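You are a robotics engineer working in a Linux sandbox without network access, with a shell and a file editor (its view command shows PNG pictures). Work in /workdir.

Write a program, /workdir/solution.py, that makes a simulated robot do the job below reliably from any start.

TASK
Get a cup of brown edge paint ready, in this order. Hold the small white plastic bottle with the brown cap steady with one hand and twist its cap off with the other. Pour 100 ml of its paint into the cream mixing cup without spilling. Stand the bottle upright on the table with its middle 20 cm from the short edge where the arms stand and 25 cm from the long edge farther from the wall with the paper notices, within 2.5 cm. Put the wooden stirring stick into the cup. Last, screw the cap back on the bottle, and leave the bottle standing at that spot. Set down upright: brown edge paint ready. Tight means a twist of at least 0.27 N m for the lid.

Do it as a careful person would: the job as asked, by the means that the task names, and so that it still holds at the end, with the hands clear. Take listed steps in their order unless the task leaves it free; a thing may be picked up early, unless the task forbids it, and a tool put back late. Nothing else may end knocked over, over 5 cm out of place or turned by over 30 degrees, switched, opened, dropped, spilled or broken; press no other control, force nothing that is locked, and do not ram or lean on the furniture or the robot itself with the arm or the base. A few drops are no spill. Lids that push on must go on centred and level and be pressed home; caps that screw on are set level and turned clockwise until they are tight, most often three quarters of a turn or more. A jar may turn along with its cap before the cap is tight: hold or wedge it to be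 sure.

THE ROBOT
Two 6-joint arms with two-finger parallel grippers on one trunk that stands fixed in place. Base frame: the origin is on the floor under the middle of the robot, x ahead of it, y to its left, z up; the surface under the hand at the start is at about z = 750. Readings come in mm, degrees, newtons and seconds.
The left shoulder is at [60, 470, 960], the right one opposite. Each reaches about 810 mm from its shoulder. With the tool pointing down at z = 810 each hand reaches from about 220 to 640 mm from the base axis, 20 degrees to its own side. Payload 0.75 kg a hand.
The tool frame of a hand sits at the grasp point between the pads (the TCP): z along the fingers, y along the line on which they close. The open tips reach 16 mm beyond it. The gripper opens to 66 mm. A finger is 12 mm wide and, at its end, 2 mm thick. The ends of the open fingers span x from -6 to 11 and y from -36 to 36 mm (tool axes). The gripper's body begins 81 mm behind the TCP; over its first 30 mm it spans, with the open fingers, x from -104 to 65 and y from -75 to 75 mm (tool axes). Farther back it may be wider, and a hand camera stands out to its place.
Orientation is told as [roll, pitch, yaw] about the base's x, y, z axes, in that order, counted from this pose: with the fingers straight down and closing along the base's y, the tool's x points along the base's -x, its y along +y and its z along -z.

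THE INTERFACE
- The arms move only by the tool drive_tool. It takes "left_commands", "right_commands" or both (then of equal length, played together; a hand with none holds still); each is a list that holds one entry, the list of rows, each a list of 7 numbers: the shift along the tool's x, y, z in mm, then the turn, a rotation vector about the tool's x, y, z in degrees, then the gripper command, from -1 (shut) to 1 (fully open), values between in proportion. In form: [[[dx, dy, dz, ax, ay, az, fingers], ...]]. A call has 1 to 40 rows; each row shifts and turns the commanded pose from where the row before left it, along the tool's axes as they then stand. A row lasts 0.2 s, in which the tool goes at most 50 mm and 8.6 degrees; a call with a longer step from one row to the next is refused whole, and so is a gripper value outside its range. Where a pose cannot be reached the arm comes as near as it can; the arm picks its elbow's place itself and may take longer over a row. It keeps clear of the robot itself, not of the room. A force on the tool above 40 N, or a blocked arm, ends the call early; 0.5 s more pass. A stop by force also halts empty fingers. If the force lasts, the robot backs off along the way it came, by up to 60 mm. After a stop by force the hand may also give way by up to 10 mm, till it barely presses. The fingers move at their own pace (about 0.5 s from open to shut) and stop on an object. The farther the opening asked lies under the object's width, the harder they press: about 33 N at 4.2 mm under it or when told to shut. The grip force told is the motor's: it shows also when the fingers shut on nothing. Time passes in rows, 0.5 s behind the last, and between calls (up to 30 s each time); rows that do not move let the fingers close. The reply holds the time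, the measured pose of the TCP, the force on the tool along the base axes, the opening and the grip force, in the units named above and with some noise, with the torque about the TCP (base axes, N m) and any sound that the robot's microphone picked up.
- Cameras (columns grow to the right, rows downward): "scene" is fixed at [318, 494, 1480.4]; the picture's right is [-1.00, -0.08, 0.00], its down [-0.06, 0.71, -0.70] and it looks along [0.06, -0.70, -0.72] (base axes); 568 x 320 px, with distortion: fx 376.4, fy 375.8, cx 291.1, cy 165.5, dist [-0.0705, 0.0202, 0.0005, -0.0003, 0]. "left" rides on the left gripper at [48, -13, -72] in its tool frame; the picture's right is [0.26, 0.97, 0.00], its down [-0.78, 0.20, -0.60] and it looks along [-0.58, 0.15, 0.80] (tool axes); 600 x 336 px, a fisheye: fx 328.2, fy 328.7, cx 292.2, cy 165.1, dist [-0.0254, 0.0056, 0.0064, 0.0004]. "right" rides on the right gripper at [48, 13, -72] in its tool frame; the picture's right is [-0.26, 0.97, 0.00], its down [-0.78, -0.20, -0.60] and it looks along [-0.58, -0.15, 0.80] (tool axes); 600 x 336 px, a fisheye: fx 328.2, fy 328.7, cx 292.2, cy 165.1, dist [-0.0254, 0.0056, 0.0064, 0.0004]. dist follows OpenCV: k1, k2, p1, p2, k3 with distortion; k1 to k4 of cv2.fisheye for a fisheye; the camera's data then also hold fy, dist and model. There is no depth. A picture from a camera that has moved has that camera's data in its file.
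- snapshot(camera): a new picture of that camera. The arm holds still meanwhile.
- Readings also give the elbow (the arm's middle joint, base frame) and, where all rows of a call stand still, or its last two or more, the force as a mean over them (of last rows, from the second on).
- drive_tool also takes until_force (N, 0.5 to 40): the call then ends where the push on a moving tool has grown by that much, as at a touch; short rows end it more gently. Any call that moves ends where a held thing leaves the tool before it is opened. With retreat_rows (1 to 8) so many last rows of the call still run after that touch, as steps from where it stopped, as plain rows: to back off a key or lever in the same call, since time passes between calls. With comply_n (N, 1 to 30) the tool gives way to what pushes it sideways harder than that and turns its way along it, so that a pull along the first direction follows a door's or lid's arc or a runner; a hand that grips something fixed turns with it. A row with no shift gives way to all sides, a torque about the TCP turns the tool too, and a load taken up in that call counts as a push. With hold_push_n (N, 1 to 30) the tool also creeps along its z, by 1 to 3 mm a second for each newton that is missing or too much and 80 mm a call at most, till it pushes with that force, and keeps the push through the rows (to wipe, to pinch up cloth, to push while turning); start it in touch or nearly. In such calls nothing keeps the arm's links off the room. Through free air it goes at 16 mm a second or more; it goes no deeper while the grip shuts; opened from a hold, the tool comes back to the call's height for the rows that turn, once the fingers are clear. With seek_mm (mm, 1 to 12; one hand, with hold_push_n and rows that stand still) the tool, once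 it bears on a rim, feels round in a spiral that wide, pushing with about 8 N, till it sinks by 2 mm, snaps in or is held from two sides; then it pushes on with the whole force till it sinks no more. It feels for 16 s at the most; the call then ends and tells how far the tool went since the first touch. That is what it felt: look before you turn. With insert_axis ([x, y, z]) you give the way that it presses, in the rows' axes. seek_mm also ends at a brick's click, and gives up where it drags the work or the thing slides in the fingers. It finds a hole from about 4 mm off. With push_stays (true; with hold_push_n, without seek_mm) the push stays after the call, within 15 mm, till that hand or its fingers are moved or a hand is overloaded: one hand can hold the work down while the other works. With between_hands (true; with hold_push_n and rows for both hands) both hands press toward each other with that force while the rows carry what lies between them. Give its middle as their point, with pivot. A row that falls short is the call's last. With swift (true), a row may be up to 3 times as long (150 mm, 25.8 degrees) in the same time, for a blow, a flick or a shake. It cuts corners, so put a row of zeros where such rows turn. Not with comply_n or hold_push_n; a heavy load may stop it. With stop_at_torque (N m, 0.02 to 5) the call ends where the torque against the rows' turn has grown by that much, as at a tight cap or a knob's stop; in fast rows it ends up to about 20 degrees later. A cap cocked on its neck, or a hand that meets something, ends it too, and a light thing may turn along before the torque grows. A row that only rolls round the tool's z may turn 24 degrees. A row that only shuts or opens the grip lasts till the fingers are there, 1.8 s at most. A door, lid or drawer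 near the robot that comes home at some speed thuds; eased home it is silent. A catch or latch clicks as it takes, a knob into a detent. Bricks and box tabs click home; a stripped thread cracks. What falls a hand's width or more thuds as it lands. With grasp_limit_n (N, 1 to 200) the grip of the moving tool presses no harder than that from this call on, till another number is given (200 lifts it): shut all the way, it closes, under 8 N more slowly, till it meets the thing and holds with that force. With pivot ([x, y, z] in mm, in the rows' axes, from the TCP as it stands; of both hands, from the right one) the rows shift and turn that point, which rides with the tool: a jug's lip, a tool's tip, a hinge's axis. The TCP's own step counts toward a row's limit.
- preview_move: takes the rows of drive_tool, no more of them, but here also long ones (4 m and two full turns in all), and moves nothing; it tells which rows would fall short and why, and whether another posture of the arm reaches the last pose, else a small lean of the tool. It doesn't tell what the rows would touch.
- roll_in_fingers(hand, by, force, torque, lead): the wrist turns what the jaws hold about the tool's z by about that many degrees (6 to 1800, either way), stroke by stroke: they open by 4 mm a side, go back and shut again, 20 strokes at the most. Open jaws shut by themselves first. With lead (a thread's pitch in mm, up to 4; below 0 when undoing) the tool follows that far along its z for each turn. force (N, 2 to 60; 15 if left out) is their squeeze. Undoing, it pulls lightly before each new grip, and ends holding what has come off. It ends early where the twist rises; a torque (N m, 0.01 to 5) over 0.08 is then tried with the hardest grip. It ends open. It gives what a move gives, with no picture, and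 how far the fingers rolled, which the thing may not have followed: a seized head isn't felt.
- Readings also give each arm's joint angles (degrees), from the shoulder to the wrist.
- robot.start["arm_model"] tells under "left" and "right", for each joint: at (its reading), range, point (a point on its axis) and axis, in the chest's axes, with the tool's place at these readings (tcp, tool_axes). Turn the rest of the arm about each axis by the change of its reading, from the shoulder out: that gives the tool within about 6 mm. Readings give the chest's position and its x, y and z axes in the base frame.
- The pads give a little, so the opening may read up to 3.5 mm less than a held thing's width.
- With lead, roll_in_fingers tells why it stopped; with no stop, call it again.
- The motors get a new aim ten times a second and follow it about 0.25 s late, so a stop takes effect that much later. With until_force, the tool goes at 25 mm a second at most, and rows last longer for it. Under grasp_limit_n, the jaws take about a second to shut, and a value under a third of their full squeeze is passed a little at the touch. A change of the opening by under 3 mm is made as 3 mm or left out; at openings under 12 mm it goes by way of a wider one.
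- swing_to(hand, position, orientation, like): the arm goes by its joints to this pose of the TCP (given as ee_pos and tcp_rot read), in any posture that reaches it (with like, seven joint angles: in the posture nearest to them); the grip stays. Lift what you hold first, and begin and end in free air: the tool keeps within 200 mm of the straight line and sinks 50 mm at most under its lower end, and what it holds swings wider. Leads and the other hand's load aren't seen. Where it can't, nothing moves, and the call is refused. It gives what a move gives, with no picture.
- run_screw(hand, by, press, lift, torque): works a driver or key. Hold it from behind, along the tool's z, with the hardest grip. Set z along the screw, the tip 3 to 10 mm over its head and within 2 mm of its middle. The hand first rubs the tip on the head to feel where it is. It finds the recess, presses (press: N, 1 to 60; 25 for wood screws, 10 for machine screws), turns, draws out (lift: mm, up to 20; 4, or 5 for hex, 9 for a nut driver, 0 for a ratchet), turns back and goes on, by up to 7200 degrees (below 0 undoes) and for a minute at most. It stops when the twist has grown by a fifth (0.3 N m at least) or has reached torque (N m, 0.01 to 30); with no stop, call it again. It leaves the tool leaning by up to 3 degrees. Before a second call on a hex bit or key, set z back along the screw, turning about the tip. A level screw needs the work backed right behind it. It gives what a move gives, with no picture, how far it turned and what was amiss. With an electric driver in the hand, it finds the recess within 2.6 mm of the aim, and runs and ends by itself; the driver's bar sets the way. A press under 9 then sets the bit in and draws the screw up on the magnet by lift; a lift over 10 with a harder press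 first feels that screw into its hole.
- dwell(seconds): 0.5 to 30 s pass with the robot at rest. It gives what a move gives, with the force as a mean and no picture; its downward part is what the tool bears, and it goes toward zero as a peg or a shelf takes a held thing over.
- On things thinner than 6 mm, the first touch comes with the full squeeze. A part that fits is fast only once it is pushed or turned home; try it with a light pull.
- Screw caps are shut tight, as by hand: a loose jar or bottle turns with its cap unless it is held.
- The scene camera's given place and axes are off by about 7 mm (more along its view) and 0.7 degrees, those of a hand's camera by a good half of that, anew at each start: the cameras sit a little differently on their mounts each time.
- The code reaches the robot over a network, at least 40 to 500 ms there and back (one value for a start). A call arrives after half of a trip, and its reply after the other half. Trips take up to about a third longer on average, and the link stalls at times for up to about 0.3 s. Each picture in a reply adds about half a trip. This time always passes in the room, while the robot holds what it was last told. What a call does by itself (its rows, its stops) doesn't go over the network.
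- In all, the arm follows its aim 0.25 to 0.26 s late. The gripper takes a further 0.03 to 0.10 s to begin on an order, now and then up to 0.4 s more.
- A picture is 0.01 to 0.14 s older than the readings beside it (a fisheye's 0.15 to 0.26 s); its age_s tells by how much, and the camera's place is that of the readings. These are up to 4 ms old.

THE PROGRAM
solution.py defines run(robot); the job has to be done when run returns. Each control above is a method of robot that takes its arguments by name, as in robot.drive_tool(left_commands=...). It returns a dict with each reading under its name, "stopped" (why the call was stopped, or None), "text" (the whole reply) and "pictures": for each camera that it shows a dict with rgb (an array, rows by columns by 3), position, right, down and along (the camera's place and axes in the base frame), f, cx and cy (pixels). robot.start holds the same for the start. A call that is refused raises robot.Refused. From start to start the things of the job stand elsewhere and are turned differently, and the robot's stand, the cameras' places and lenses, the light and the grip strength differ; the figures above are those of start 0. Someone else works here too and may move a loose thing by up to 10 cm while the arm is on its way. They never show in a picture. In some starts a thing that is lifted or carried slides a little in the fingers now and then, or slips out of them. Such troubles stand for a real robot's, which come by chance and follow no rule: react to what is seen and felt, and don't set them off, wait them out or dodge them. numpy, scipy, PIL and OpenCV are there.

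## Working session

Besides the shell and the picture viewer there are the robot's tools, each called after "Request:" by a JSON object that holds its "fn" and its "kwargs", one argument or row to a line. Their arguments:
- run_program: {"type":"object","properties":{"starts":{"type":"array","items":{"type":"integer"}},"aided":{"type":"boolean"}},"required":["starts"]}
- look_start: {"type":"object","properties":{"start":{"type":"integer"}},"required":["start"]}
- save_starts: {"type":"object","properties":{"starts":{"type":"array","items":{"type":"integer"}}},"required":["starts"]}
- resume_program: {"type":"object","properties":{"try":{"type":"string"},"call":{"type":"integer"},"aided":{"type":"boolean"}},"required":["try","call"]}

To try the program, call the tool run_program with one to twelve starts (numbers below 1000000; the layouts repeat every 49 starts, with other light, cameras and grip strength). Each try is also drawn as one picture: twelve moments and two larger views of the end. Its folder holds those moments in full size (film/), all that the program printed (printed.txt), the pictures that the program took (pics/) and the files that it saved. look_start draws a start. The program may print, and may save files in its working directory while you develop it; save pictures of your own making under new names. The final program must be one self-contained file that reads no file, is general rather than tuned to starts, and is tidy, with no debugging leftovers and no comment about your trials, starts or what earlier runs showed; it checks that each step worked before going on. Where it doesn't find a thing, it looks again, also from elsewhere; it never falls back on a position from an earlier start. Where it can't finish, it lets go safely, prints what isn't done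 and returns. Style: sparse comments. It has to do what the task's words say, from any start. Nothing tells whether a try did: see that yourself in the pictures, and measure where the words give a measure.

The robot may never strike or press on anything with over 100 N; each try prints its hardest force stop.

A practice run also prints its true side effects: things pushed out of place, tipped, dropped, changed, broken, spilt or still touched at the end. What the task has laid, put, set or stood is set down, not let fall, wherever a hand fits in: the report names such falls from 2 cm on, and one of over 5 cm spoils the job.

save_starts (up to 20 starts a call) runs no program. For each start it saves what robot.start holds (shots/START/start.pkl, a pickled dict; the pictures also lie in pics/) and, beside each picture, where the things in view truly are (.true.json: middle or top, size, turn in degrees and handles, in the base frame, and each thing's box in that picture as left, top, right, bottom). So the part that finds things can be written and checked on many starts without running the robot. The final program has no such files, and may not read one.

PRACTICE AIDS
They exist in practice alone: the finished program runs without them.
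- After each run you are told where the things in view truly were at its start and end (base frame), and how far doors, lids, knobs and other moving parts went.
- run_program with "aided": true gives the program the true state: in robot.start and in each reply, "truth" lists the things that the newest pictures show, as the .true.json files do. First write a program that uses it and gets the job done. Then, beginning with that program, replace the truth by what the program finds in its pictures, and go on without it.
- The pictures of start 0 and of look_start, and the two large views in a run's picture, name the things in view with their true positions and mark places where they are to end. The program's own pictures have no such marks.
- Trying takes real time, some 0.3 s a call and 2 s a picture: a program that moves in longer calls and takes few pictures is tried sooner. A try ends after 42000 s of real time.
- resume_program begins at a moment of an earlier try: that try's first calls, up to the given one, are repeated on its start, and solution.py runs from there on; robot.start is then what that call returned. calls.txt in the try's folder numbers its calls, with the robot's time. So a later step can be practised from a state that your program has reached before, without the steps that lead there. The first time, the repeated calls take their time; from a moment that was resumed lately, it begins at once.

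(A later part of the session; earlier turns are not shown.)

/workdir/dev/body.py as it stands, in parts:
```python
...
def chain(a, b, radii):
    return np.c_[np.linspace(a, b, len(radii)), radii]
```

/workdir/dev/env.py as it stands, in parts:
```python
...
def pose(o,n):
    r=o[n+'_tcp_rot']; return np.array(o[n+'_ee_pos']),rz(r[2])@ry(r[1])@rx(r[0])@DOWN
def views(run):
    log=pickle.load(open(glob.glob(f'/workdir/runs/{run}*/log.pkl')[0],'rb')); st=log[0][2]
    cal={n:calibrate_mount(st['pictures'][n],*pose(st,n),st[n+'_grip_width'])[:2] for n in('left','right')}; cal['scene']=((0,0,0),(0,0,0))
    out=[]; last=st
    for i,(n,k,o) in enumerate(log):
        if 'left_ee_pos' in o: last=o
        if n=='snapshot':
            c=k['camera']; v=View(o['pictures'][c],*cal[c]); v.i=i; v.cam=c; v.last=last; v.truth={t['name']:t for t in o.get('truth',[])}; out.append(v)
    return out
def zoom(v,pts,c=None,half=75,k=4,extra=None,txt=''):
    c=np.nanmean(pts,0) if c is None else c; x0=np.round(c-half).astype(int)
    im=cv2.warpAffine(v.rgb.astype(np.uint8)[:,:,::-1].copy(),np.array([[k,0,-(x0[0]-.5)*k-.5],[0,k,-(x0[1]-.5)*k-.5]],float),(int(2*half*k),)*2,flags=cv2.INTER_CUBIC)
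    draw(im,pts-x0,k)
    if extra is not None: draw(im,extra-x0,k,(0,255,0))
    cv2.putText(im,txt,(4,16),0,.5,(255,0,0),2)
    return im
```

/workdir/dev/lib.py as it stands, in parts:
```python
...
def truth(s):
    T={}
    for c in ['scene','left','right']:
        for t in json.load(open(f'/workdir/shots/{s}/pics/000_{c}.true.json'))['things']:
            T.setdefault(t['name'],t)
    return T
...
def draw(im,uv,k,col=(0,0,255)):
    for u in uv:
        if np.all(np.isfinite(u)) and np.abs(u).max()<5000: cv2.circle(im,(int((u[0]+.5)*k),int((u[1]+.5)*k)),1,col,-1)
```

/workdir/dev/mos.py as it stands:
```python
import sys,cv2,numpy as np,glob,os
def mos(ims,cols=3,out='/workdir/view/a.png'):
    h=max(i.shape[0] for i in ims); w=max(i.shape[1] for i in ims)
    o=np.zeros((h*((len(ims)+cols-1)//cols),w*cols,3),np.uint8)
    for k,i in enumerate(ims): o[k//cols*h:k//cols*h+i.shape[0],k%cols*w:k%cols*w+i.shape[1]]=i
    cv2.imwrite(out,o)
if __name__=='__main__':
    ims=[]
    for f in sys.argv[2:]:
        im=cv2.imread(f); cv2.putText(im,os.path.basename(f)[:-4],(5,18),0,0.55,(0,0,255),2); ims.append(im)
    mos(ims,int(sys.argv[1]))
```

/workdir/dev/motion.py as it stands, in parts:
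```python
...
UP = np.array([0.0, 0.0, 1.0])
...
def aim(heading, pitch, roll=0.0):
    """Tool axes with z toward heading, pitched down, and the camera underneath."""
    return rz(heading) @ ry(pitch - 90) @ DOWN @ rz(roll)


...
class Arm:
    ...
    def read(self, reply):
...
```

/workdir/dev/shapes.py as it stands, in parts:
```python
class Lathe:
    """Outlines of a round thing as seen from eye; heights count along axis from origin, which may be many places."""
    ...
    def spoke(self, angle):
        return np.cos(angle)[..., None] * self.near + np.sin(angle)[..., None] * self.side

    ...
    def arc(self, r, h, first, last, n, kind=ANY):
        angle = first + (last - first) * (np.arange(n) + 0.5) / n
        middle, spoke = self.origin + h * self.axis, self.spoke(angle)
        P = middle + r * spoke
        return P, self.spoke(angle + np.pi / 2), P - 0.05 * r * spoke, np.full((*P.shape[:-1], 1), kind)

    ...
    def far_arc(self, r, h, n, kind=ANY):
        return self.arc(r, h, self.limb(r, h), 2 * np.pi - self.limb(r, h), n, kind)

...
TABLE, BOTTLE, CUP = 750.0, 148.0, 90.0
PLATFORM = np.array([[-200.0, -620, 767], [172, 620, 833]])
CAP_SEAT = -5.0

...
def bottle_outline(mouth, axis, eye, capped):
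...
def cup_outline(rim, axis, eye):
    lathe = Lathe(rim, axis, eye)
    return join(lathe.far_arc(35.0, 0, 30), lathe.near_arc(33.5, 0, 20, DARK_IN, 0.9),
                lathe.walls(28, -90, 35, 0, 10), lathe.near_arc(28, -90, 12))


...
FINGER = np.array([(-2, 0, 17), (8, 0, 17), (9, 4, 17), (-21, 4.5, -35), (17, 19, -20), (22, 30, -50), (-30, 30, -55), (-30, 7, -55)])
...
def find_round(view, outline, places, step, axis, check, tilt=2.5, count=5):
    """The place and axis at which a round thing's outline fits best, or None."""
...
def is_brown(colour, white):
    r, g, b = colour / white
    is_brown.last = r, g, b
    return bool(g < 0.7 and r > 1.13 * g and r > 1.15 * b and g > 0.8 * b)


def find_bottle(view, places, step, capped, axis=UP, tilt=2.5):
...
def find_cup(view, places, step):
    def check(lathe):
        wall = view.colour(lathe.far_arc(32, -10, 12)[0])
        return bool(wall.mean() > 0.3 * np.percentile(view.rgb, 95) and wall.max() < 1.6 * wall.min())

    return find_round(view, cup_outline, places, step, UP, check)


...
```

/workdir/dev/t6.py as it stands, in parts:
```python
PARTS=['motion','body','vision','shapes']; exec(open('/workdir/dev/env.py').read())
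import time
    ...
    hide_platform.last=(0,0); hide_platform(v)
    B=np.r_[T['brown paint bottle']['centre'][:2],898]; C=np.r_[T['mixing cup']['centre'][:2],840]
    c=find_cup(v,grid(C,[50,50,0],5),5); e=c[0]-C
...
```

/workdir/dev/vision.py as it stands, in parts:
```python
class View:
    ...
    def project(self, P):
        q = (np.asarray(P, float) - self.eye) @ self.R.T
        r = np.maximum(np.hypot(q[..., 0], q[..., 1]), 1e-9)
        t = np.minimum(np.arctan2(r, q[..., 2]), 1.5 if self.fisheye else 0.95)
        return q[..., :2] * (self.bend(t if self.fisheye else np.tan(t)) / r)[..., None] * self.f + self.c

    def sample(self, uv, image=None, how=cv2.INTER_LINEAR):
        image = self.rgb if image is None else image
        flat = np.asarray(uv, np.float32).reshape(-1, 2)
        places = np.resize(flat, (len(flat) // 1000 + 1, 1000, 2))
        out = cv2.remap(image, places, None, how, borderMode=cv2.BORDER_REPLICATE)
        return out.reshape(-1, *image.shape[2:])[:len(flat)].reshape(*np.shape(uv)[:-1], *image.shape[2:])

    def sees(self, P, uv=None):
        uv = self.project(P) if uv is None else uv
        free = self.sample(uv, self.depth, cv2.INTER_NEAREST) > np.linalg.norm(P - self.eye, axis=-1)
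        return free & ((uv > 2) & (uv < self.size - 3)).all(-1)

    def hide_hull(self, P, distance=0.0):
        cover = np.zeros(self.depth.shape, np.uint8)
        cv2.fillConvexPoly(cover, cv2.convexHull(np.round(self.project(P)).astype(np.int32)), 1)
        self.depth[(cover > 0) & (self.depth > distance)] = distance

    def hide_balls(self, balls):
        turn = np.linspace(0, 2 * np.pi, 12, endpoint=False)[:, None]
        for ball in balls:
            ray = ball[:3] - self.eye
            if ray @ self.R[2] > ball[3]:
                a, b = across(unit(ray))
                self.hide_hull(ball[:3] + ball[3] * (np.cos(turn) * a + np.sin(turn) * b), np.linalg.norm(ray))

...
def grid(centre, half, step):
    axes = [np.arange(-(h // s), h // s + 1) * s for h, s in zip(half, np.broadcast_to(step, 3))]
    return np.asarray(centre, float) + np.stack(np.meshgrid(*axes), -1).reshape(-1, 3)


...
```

```bash
cd /workdir; sed -i 's/r > 1.13 \* g and r > 1.15 \* b and g > 0.8 \* b/r > 1.05 * g and r > 1.05 * b and g > 0.8 * b/; /is_brown.last/d' dev/shapes.py; cat > dev/t8.py <<'E'
PARTS=['motion','body','vision','shapes']; exec(open('/workdir/dev/env.py').read())
V=views('012'); ims=[]
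print([(v.i,v.cam) for v in V])
for v in V:
    if v.i not in eval(sys.argv[1]): continue
    t=v.truth.get('brown paint bottle'); M=np.r_[t['centre'][:2],898] if t else np.array([400,-135,898.])
    p,R=pose(v.last,v.cam); w=v.last[v.cam+'_grip_width']
    for sg in(1,-1): v.hide_hull(((FINGER+[0,w/2,0])*[1,sg,1])@R.T+p)
    capped=v.i<26
    if v.cam=='right' and not capped:
        L=Lathe(p+7*R[:,2],R[:,2],v.eye); v.hide_hull(np.vstack([L.arc(17.5,h,0,6.28,20)[0] for h in(-8,8)]))
    b=find_bottle(v,grid(M,[15,15,8],2),2,capped)
    im=v.rgb.astype(np.uint8)[...,::-1].copy(); im[v.depth<1e4,0]=120
    if b: draw(im,v.project(bottle_outline(*b,v.eye,capped)[0]),1); print(v.i,v.cam,b[0],np.degrees(b[1][:2]),(b[0]-p)@R,round(find_round.share,2))
    cv2.putText(im,str(v.i),(4,16),0,.6,(0,0,255),2); ims.append(im)
mos(ims,3)
E
python dev/t8.py "[5,9,10,15,19,35,36,37,41,42,46,47,48]"
```

```text
[(5, 'left'), (9, 'left'), (14, 'right'), (19, 'right'), (27, 'right'), (29, 'right'), (32, 'left'), (33, 'right'), (35, 'left'), (36, 'right'), (43, 'left'), (44, 'right'), (46, 'left'), (47, 'right'), (49, 'left'), (50, 'right'), (52, 'left'), (53, 'right'), (55, 'left'), (56, 'right'), (58, 'left'), (59, 'right'), (61, 'left'), (62, 'right'), (64, 'left'), (65, 'right'), (67, 'left'), (68, 'right'), (86, 'left'), (87, 'right')]
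5 left [ 395.66 -143.09  897.04] [ 2.47 -1.09] [-68.17  -2.56  79.14] 0.67
19 right [ 403.02 -131.36  899.07] [-0.92  2.17] [ 0.98 -2.34 34.23] 0.85
35 left [ 396.84 -142.72  897.25] [ 0.95 -1.25] [-68.33  -1.04 -14.47] 0.57
36 right [ 403.49 -134.22  898.71] [-0.8  -0.77] [ 1.55  2.73 25.18] 0.84
46 left [ 396.47 -142.2   896.52] [ 1.23 -1.22] [-67.51  -0.95 -14.8 ] 0.6
47 right [ 403.84 -134.68  898.52] [-0.74 -0.92] [ 1.68  2.72 39.47] 0.89
```

View /workdir/view/a.png

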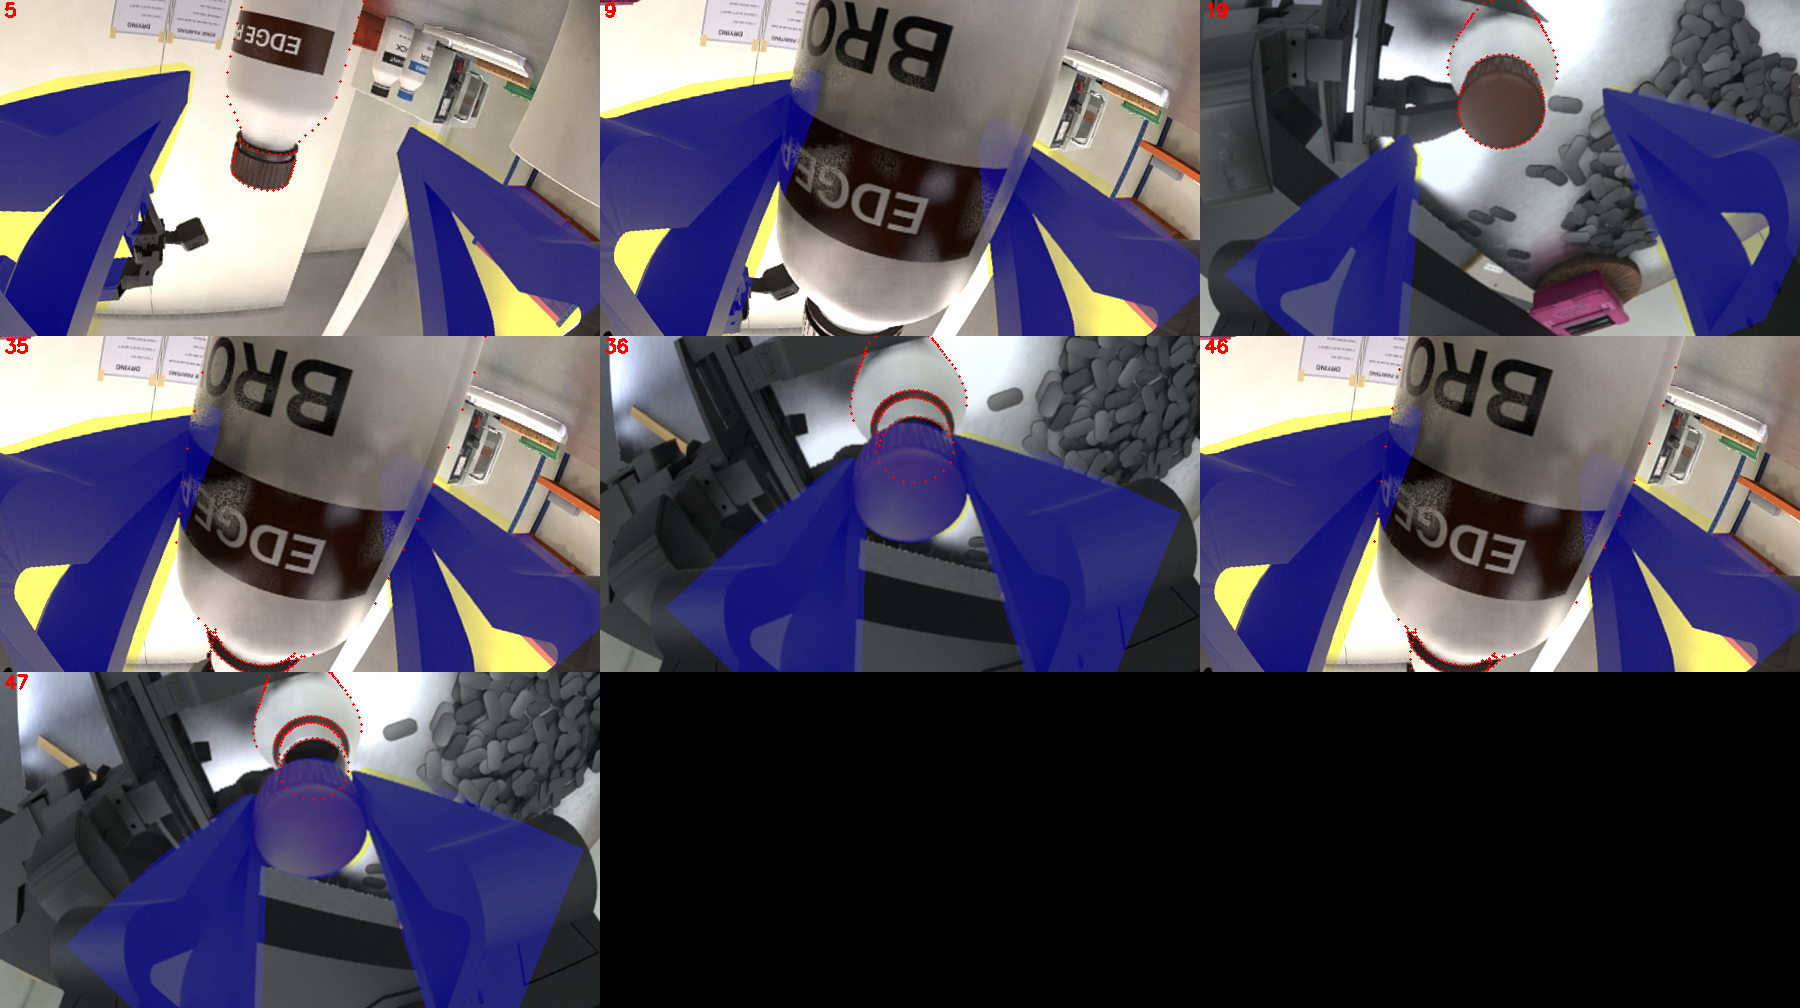

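```bash
cd /workdir; cat >> dev/shapes.py <<'E'


def cup_radius(level):
    return 26.5 + 7 * level / CUP


def millilitres(level):
    a, b = cup_radius(CUP_FLOOR), cup_radius(level)
    return math.pi * (level - CUP_FLOOR) * (a * a + a * b + b * b) / 3000


def paint_level(view, rim, axis):
    """The height above the table at which the cup's far wall meets the paint, or None where that is not in sight."""
    lathe, levels = Lathe(rim, axis, view.eye), np.arange(CUP_FLOOR, 70, 0.25)
    spokes = lathe.spoke(np.radians(np.arange(110, 251, 4.0)))
    P = rim + (levels - CUP)[:, None, None] * axis + cup_radius(levels)[:, None, None] * spokes
    ray = view.eye - P
    through = P + ray * (((rim - P) @ axis) / (ray @ axis))[..., None] - rim
    seen = view.sees(P) & (np.linalg.norm(through, axis=-1) < 31.5)
    wall = np.nanmedian(np.where(seen, view.sample(view.project(P), view.grey), np.nan)[-40:])
    above, below = [view.sample(view.project(P + s * axis), view.grey) for s in (1.6, -1.6)]
    deeper = view.sample(view.project(P - 4 * axis), view.grey)
    drop = np.clip(above - below, 0, None) * np.clip((wall - deeper) / 0.6, 0, 1) * seen
    score = drop.sum(1) / np.maximum(seen.sum(1), 12)
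    paint_level.last = score.max(), seen[score.argmax()].sum(), wall
    if seen[int(len(levels) * 0.55)].sum() < 8:
        return None
    if score.max() < 0.2:
        return CUP_FLOOR
    weight = np.maximum(score - 0.6 * score.max(), 0) * (np.abs(levels - levels[score.argmax()]) < 4)
    return float(weight @ levels / weight.sum())
E
sed -i 's/^CAP_SEAT = -5.0/CAP_SEAT, CUP_FLOOR = -5.0, 2.5/' dev/shapes.py
cat > dev/t9.py <<'E'
PARTS=['motion','body','vision','shapes']; exec(open('/workdir/dev/env.py').read())
V=[v for v in views('011') if v.cam=='right']; ims=[]
G=aim(-55,12); ax=G.T@UP; mo=G.T@[0,0,60.]+[0,0,-3]
for v in V:
    if v.i<int(sys.argv[1]): continue
    p,R=pose(v.last,'right'); w=v.last['right_grip_width']
    for sg in(1,-1): v.hide_hull(((FINGER+[0,w/2,0])*[1,sg,1])@R.T+p)
    L=Lathe(p+7*R[:,2],R[:,2],v.eye); v.hide_hull(np.vstack([L.arc(17.5,h,0,6.28,20)[0] for h in(-8,8)]))
    pl,Rl=pose(v.last,'left'); a=Rl@ax; M=pl+Rl@mo
    b=find_bottle(v,grid(M+[8,-2,0],[20,20,15],3),3,False,a); sb=find_round.share
    Mb,ab=b if b else (M+[8,-2,0],a)
    v.hide_balls(chain(Mb-8*ab,Mb-125*ab,[18,19,26,30,30,30,30,30]))
    c=find_cup(v,grid([480,-2,840],[30,30,8],4),4)
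    lv=paint_level(v,*c) if c else None
    print(v.i,v.last['clock'],'tilt',round(np.degrees(np.arccos(a[2])),1),'B',(b[0]-M).round(0) if b else None,round(sb,2),'C',c and c[0].round(0),round(find_round.share,2),lv and round(millilitres(lv),1),np.array(paint_level.last))
    if v.i in eval(sys.argv[2]):
        pts=v.project(np.vstack([cup_outline(*c,v.eye)[0],bottle_outline(Mb,ab,v.eye,False)[0]])); ex=v.project(Lathe(*c,v.eye).arc(cup_radius(lv),lv-90,2,4.3,12)[0])
        ims.append(zoom(v,pts,v.project(c[0]+[0,0,5]),75,3,ex,str(v.i)))
if ims: mos(ims,4)
E
python dev/t9.py 50 "[]" 2>&1 | awk 'NR%2==0 || (NR>28 && NR<62)'
```

```text
62 75.3 tilt 46.8 B [ 7. 11. -8.] 0.74 C [493.   1. 841.] 0.93 0.0 [ 0.03 36.    4.92]
67 80.8 tilt 53.2 B [ 8. 10. -6.] 0.73 C [493.   1. 842.] 0.89 0.0 [ 0.03 36.    4.93]
72 85.7 tilt 56.6 B [  7.  13. -11.] 0.8 C [493.   1. 841.] 0.88 0.0 [ 0.03 36.    4.87]
77 90.8 tilt 60.7 B [  7.  12. -11.] 0.82 C [493.   1. 841.] 0.9 0.0 [ 0.03 36.    4.89]
82 95.8 tilt 63.6 B [ 8. 12. -8.] 0.81 C [493.   1. 841.] 0.88 0.0 [ 0.03 36.    4.89]
87 100.4 tilt 66.2 B [  7.  12. -10.] 0.82 C [493.   1. 841.] 0.87 0.0 [ 0.03 36.    4.86]
92 105.1 tilt 68.0 B [ 7. 12. -9.] 0.8 C [493.   1. 841.] 0.9 0.0 [ 0.04 36.    4.82]
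97 109.6 tilt 71.0 B [ 7. 11. -8.] 0.8 C [493.   1. 841.] 0.9 0.0 [ 0.03 36.    4.77]
102 114.3 tilt 71.6 B [ 8. 11. -6.] 0.8 C [493.   1. 841.] 0.9 0.0 [ 0.04 36.    4.74]
107 119.0 tilt 74.1 B [ 8.  9. -2.] 0.84 C [493.   1. 841.] 0.89 0.0 [ 0.04 36.    4.77]
112 123.7 tilt 76.2 B [ 8. 10. -5.] 0.84 C [493.   1. 841.] 0.92 0.0 [ 0.04 36.    4.75]
117 128.4 tilt 77.8 B [ 8.  9. -3.] 0.83 C [493.   1. 841.] 0.93 0.0 [ 0.04 36.    4.83]
122 133.1 tilt 79.9 B [ 8.  9. -3.] 0.82 C [493.   1. 841.] 0.91 0.0 [ 0.04 36.    4.78]
127 137.8 tilt 81.8 B [ 8.  9. -2.] 0.84 C [493.   1. 841.] 0.9 0.0 [ 0.03 36.    4.79]
130 140.5 tilt 81.8 B [ 8.  9. -3.] 0.79 C [493.   1. 841.] 0.85 0.0 [ 0.05 36.    4.82]
132 141.9 tilt 82.0 B [ 8.  9. -3.] 0.8 C [493.   1. 841.] 0.82 0.0 [ 0.06 36.    4.76]
134 144.7 tilt 82.0 B [ 8.  9. -2.] 0.84 C [492.  -0. 844.] 0.77 0.0 [ 0.07 36.    4.78]
136 147.5 tilt 82.0 B [ 8.  8. -2.] 0.82 C [493.   1. 841.] 0.81 0.0 [ 0.05 36.    4.78]
138 150.2 tilt 82.0 B [ 8.  9. -2.] 0.81 C [493.   1. 842.] 0.84 0.0 [ 0.05 36.    4.82]
141 152.2 tilt 83.0 B [ 8.  9. -2.] 0.87 C [492.   1. 842.] 0.83 0.0 [ 0.05 36.    4.72]
143 154.9 tilt 83.1 B [ 8.  9. -2.] 0.86 C [492.   1. 842.] 0.87 0.0 [ 0.13 36.    4.77]
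145 157.7 tilt 83.3 B [ 8.  9. -2.] 0.87 C [492.   1. 842.] 0.88 0.0 [ 0.13 36.    4.77]
147 160.4 tilt 83.3 B [ 8.  9. -3.] 0.84 C [492.   1. 842.] 0.87 0.0 [ 0.13 36.    4.76]
150 162.4 tilt 86.1 B [ 8.  9. -3.] 0.76 C [493.   1. 842.] 0.91 0.0 [ 0.11 36.    4.75]
152 165.1 tilt 86.1 B [8. 8. 0.] 0.77 C [493.   1. 842.] 0.8 0.0 [ 0.13 36.    4.84]
154 167.9 tilt 86.2 B [8. 8. 0.] 0.77 C [493.   1. 843.] 0.76 0.0 [ 0.1  36.    4.78]
156 170.6 tilt 86.2 B [8. 8. 1.] 0.8 C [493.   0. 843.] 0.76 0.0 [ 0.11 36.    4.76]
159 172.6 tilt 87.8 B [ 7. 10. -2.] 0.78 C [493.   1. 841.] 0.79 0.0 [ 0.15 36.    4.74]
161 175.3 tilt 87.9 B [ 7.  9. -2.] 0.81 C [493.   1. 841.] 0.8 0.0 [ 0.17 36.    4.8 ]
163 178.1 tilt 87.9 B [ 8.  8. -0.] 0.79 C [493.   1. 841.] 0.83 46.4 [ 0.2  36.    4.81]
165 180.8 tilt 88.0 B [ 7. 10. -3.] 0.79 C [493.   1. 841.] 0.87 49.4 [ 0.21 36.    4.82]
168 182.8 tilt 89.8 B [9. 7. 1.] 0.77 C [493.   1. 841.] 0.84 54.1 [ 0.2  36.    4.75]
170 185.6 tilt 89.9 B [ 8.  8. -0.] 0.77 C [493.   1. 841.] 0.84 0.0 [ 0.19 36.    4.75]
172 188.3 tilt 89.9 B [8. 7. 0.] 0.79 C [493.   1. 841.] 0.84 0.0 [ 0.19 36.    4.72]
174 191.1 tilt 89.9 B [9. 7. 1.] 0.74 C [493.   1. 841.] 0.86 64.5 [ 0.2  36.    4.66]
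177 193.0 tilt 91.1 B [8. 7. 1.] 0.84 C [493.   1. 841.] 0.88 66.8 [ 0.21 36.    4.72]
179 195.8 tilt 91.1 B [8. 7. 1.] 0.79 C [493.   1. 841.] 0.81 0.0 [ 0.2  36.    4.76]
181 198.5 tilt 91.1 B [8. 8. 0.] 0.8 C [493.   1. 841.] 0.84 72.7 [ 0.23 36.    4.65]
183 201.3 tilt 91.1 B [8. 8. 0.] 0.82 C [493.   1. 841.] 0.85 0.0 [ 0.18 36.    4.64]
186 203.2 tilt 93.5 B [8. 7. 1.] 0.82 C [492.   1. 841.] 0.84 0.0 [ 0.19 36.    4.72]
188 206.0 tilt 93.5 B [8. 7. 1.] 0.77 C [492.   1. 841.] 0.91 89.1 [ 0.2  36.    4.71]
190 208.7 tilt 93.5 B [8. 7. 2.] 0.71 C [492.   1. 841.] 0.85 90.0 [ 0.23 36.    4.61]
192 211.5 tilt 93.5 B [8. 7. 1.] 0.8 C [492.   1. 841.] 0.86 91.5 [ 0.24 36.    4.67]
195 213.4 tilt 95.3 B [8. 7. 1.] 0.78 C [492.   1. 841.] 0.84 96.5 [ 0.21 36.    4.66]
197 216.2 tilt 95.3 B [8. 8. 1.] 0.71 C [492.   1. 841.] 0.85 99.8 [ 0.22 36.    4.64]
199 219.0 tilt 95.3 B [8. 7. 2.] 0.73 C [492.   1. 841.] 0.86 101.8 [ 0.27 32.    4.62]
201 221.7 tilt 95.3 B [ 7.  9. -2.] 0.76 C [493.   2. 840.] 0.82 102.2 [ 0.23 36.    4.66]
204 223.6 tilt 97.3 B [8. 7. 1.] 0.82 C [493.   1. 841.] 0.82 106.6 [ 0.39 28.    4.73]
208 229.2 tilt 97.4 B [8. 6. 2.] 0.84 C [492.   1. 841.] 0.85 113.7 [ 0.4  27.    4.73]
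213 234.3 tilt 100.6 B [9. 6. 1.] 0.77 C [492.   1. 841.] 0.86 116.3 [ 0.42 24.    4.74]
217 239.8 tilt 100.9 B [9. 6. 2.] 0.84 C [492.   1. 841.] 0.82 123.0 [ 0.45 23.    4.72]
222 245.3 tilt 106.6 B [9. 7. 1.] 0.77 C [492.   1. 842.] 0.86 126.5 [ 0.47 20.    4.75]
226 250.8 tilt 106.6 B [9. 6. 1.] 0.8 C [492.   1. 842.] 0.85 128.6 [ 0.49 20.    4.78]
231 256.7 tilt 68.4 B [ 8. 10. -6.] 0.81 C [492.   1. 841.] 0.87 130.0 [ 0.36 26.    4.59]
```

```bash
cd /workdir; python dev/t9.py 55 "[57,87,138,147,156,170,186,204]" >/dev/null 2>&1
```

```text
(no output)
```

View /workdir/view/a.png

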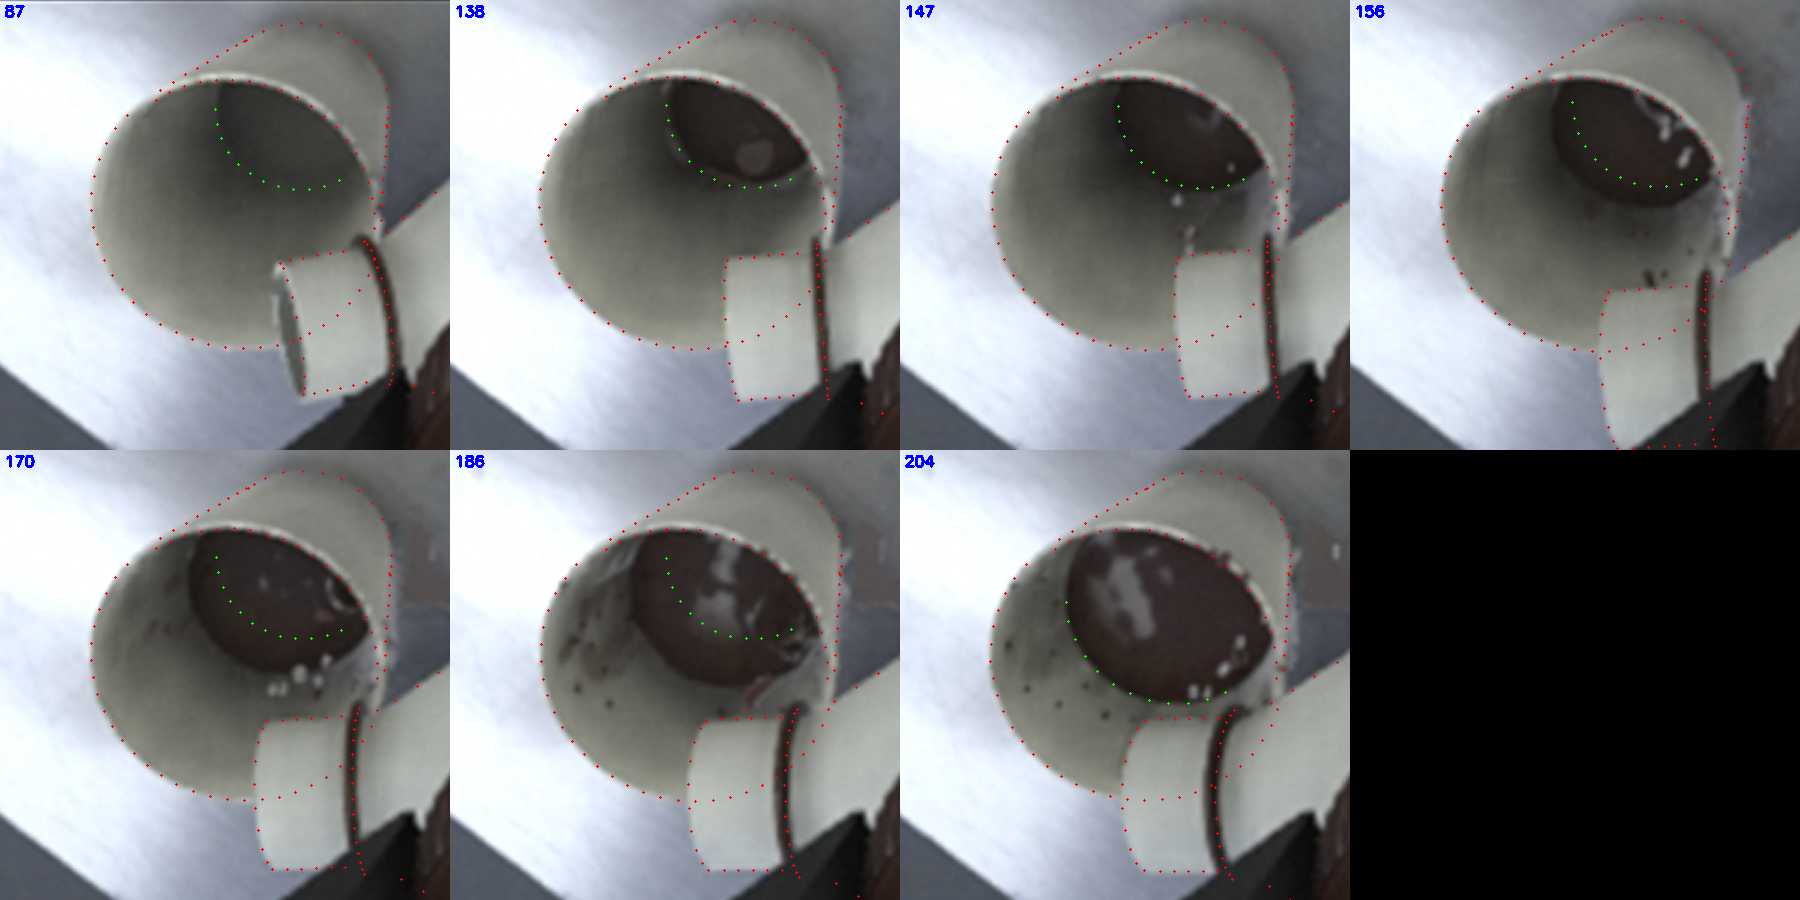

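```bash
cd /workdir; python - <<'E'
s=open('dev/shapes.py').read()
a=s.index("    wall = np.nanmedian"); b=s.index("    weight = np.maximum(score")
s=s[:a]+'''    if seen[len(levels) // 2].sum() < 10:
        return None
    red = cv2.GaussianBlur(np.log((view.rgb[..., 0] + 20) / (view.rgb[..., 1] + 20)), (0, 0), 0.8)
    red -= np.median(view.sample(view.project(lathe.far_arc(33, -8, 30)[0]), red))
    above, below = [view.sample(view.project(P + s * axis), 3 * red - view.grey) for s in (1.8, -1.8)]
    painted = np.clip(view.sample(view.project(P - 5 * axis), red) / 0.12, 0, 1)
    score = (np.clip(below - above, 0, 0.9) * painted * seen).sum(1) / np.maximum(seen.sum(1), 12)
    paint_level.last = score.max(), seen[score.argmax()].sum()
    if score.max() < 0.12:
        return CUP_FLOOR
'''+s[b:]
open('dev/shapes.py','w').write(s)
s=open('dev/t9.py').read()
s=s.replace("'B',(b[0]-M).round(0) if b else None,round(sb,2),'C',c and c[0].round(0),round(find_round.share,2),","").replace("    print(v.i,v.last['clock'],","    print(v.last['clock'],").replace("np.array(paint_level.last))","np.array(paint_level.last),end=' | ')").replace("'tilt',","")
open('dev/t9.py','w').write(s)
E
python dev/t9.py 118 "[]"; python - <<'E'
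import numpy as np
# retained volume against tilt
h=np.arange(2,148,.5); r=np.interp(h,[0,104,128,148],[27,27,13,13])
out=[]
for t in range(50,112,4):
    a=np.radians(t); # lip at h=148,x=13; height z = h cos a - x sin a
    x0=13-(148-h)*np.cos(a)/np.sin(a); u=np.clip(x0/r,-1,1)
    out.append((t,round((r*r*(np.arccos(u)-u*np.sqrt(1-u*u))).sum()*.5/1000)))
print(out)
E
```

```text
131.1 77.8 0.0 [ 0. 36.] | 133.1 79.9 0.0 [ 0. 25.] | 135.8 79.9 0.0 [ 0. 25.] | 137.8 81.8 0.0 [ 0. 26.] | 140.5 81.8 0.0 [ 0.08 36.  ] | 141.9 82.0 1.3 [ 0.17 36.  ] | 144.7 82.0 0.0 [ 0.12 36.  ] | 147.5 82.0 0.0 [ 0.12 36.  ] | 150.2 82.0 0.0 [ 0.08 36.  ] | 152.2 83.0 0.0 [ 0.06 36.  ] | 154.9 83.1 2.3 [ 0.15 36.  ] | 157.7 83.3 3.5 [ 0.15 36.  ] | 160.4 83.3 5.5 [ 0.15 36.  ] | 162.4 86.1 9.7 [ 0.14 36.  ] | 165.1 86.1 27.4 [ 0.18 36.  ] | 167.9 86.2 32.9 [ 0.15 36.  ] | 170.6 86.2 35.3 [ 0.19 36.  ] | 172.6 87.8 33.1 [ 0.22 36.  ] | 175.3 87.9 41.5 [ 0.26 36.  ] | 178.1 87.9 45.8 [ 0.32 36.  ] | 180.8 88.0 48.3 [ 0.3 36. ] | 182.8 89.8 53.6 [ 0.3 36. ] | 185.6 89.9 58.9 [ 0.29 36.  ] | 188.3 89.9 62.0 [ 0.27 36.  ] | 191.1 89.9 63.7 [ 0.32 36.  ] | 193.0 91.1 65.8 [ 0.32 36.  ] | 195.8 91.1 69.1 [ 0.34 36.  ] | 198.5 91.1 72.2 [ 0.4 36. ] | 201.3 91.1 74.2 [ 0.3 36. ] | 203.2 93.5 78.6 [ 0.31 36.  ] | 206.0 93.5 88.8 [ 0.37 36.  ] | 208.7 93.5 89.6 [ 0.41 36.  ] | 211.5 93.5 91.2 [ 0.42 36.  ] | 213.4 95.3 95.4 [ 0.36 36.  ] | 216.2 95.3 99.3 [ 0.42 36.  ] | 219.0 95.3 101.3 [ 0.49 32.  ] | 221.7 95.3 101.6 [ 0.42 36.  ] | 223.6 97.3 106.1 [ 0.64 29.  ] | 226.4 97.4 111.5 [ 0.66 27.  ] | 229.2 97.4 113.4 [ 0.67 27.  ] | 231.9 97.4 114.4 [ 0.49 27.  ] | 234.3 100.6 115.9 [ 0.68 24.  ] | 237.0 100.9 121.9 [ 0.72 23.  ] | 239.8 100.9 122.6 [ 0.74 23.  ] | 242.6 100.9 122.8 [ 0.74 22.  ]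 | 245.3 106.6 126.0 [ 0.76 20.  ] | 248.1 106.6 127.7 [ 0.78 20.  ] | 250.8 106.6 128.1 [ 0.77 20.  ] | 253.6 106.6 129.6 [ 0.63 20.  ] | 256.7 68.4 129.1 [ 0.59 26.  ] | [(50, 266), (54, 262), (58, 256), (62, 248), (66, 238), (70, 223), (74, 200), (78, 166), (82, 127), (86, 89), (90, 52), (94, 22), (98, 6), (102, 1), (106, 0), (110, 0)]
```

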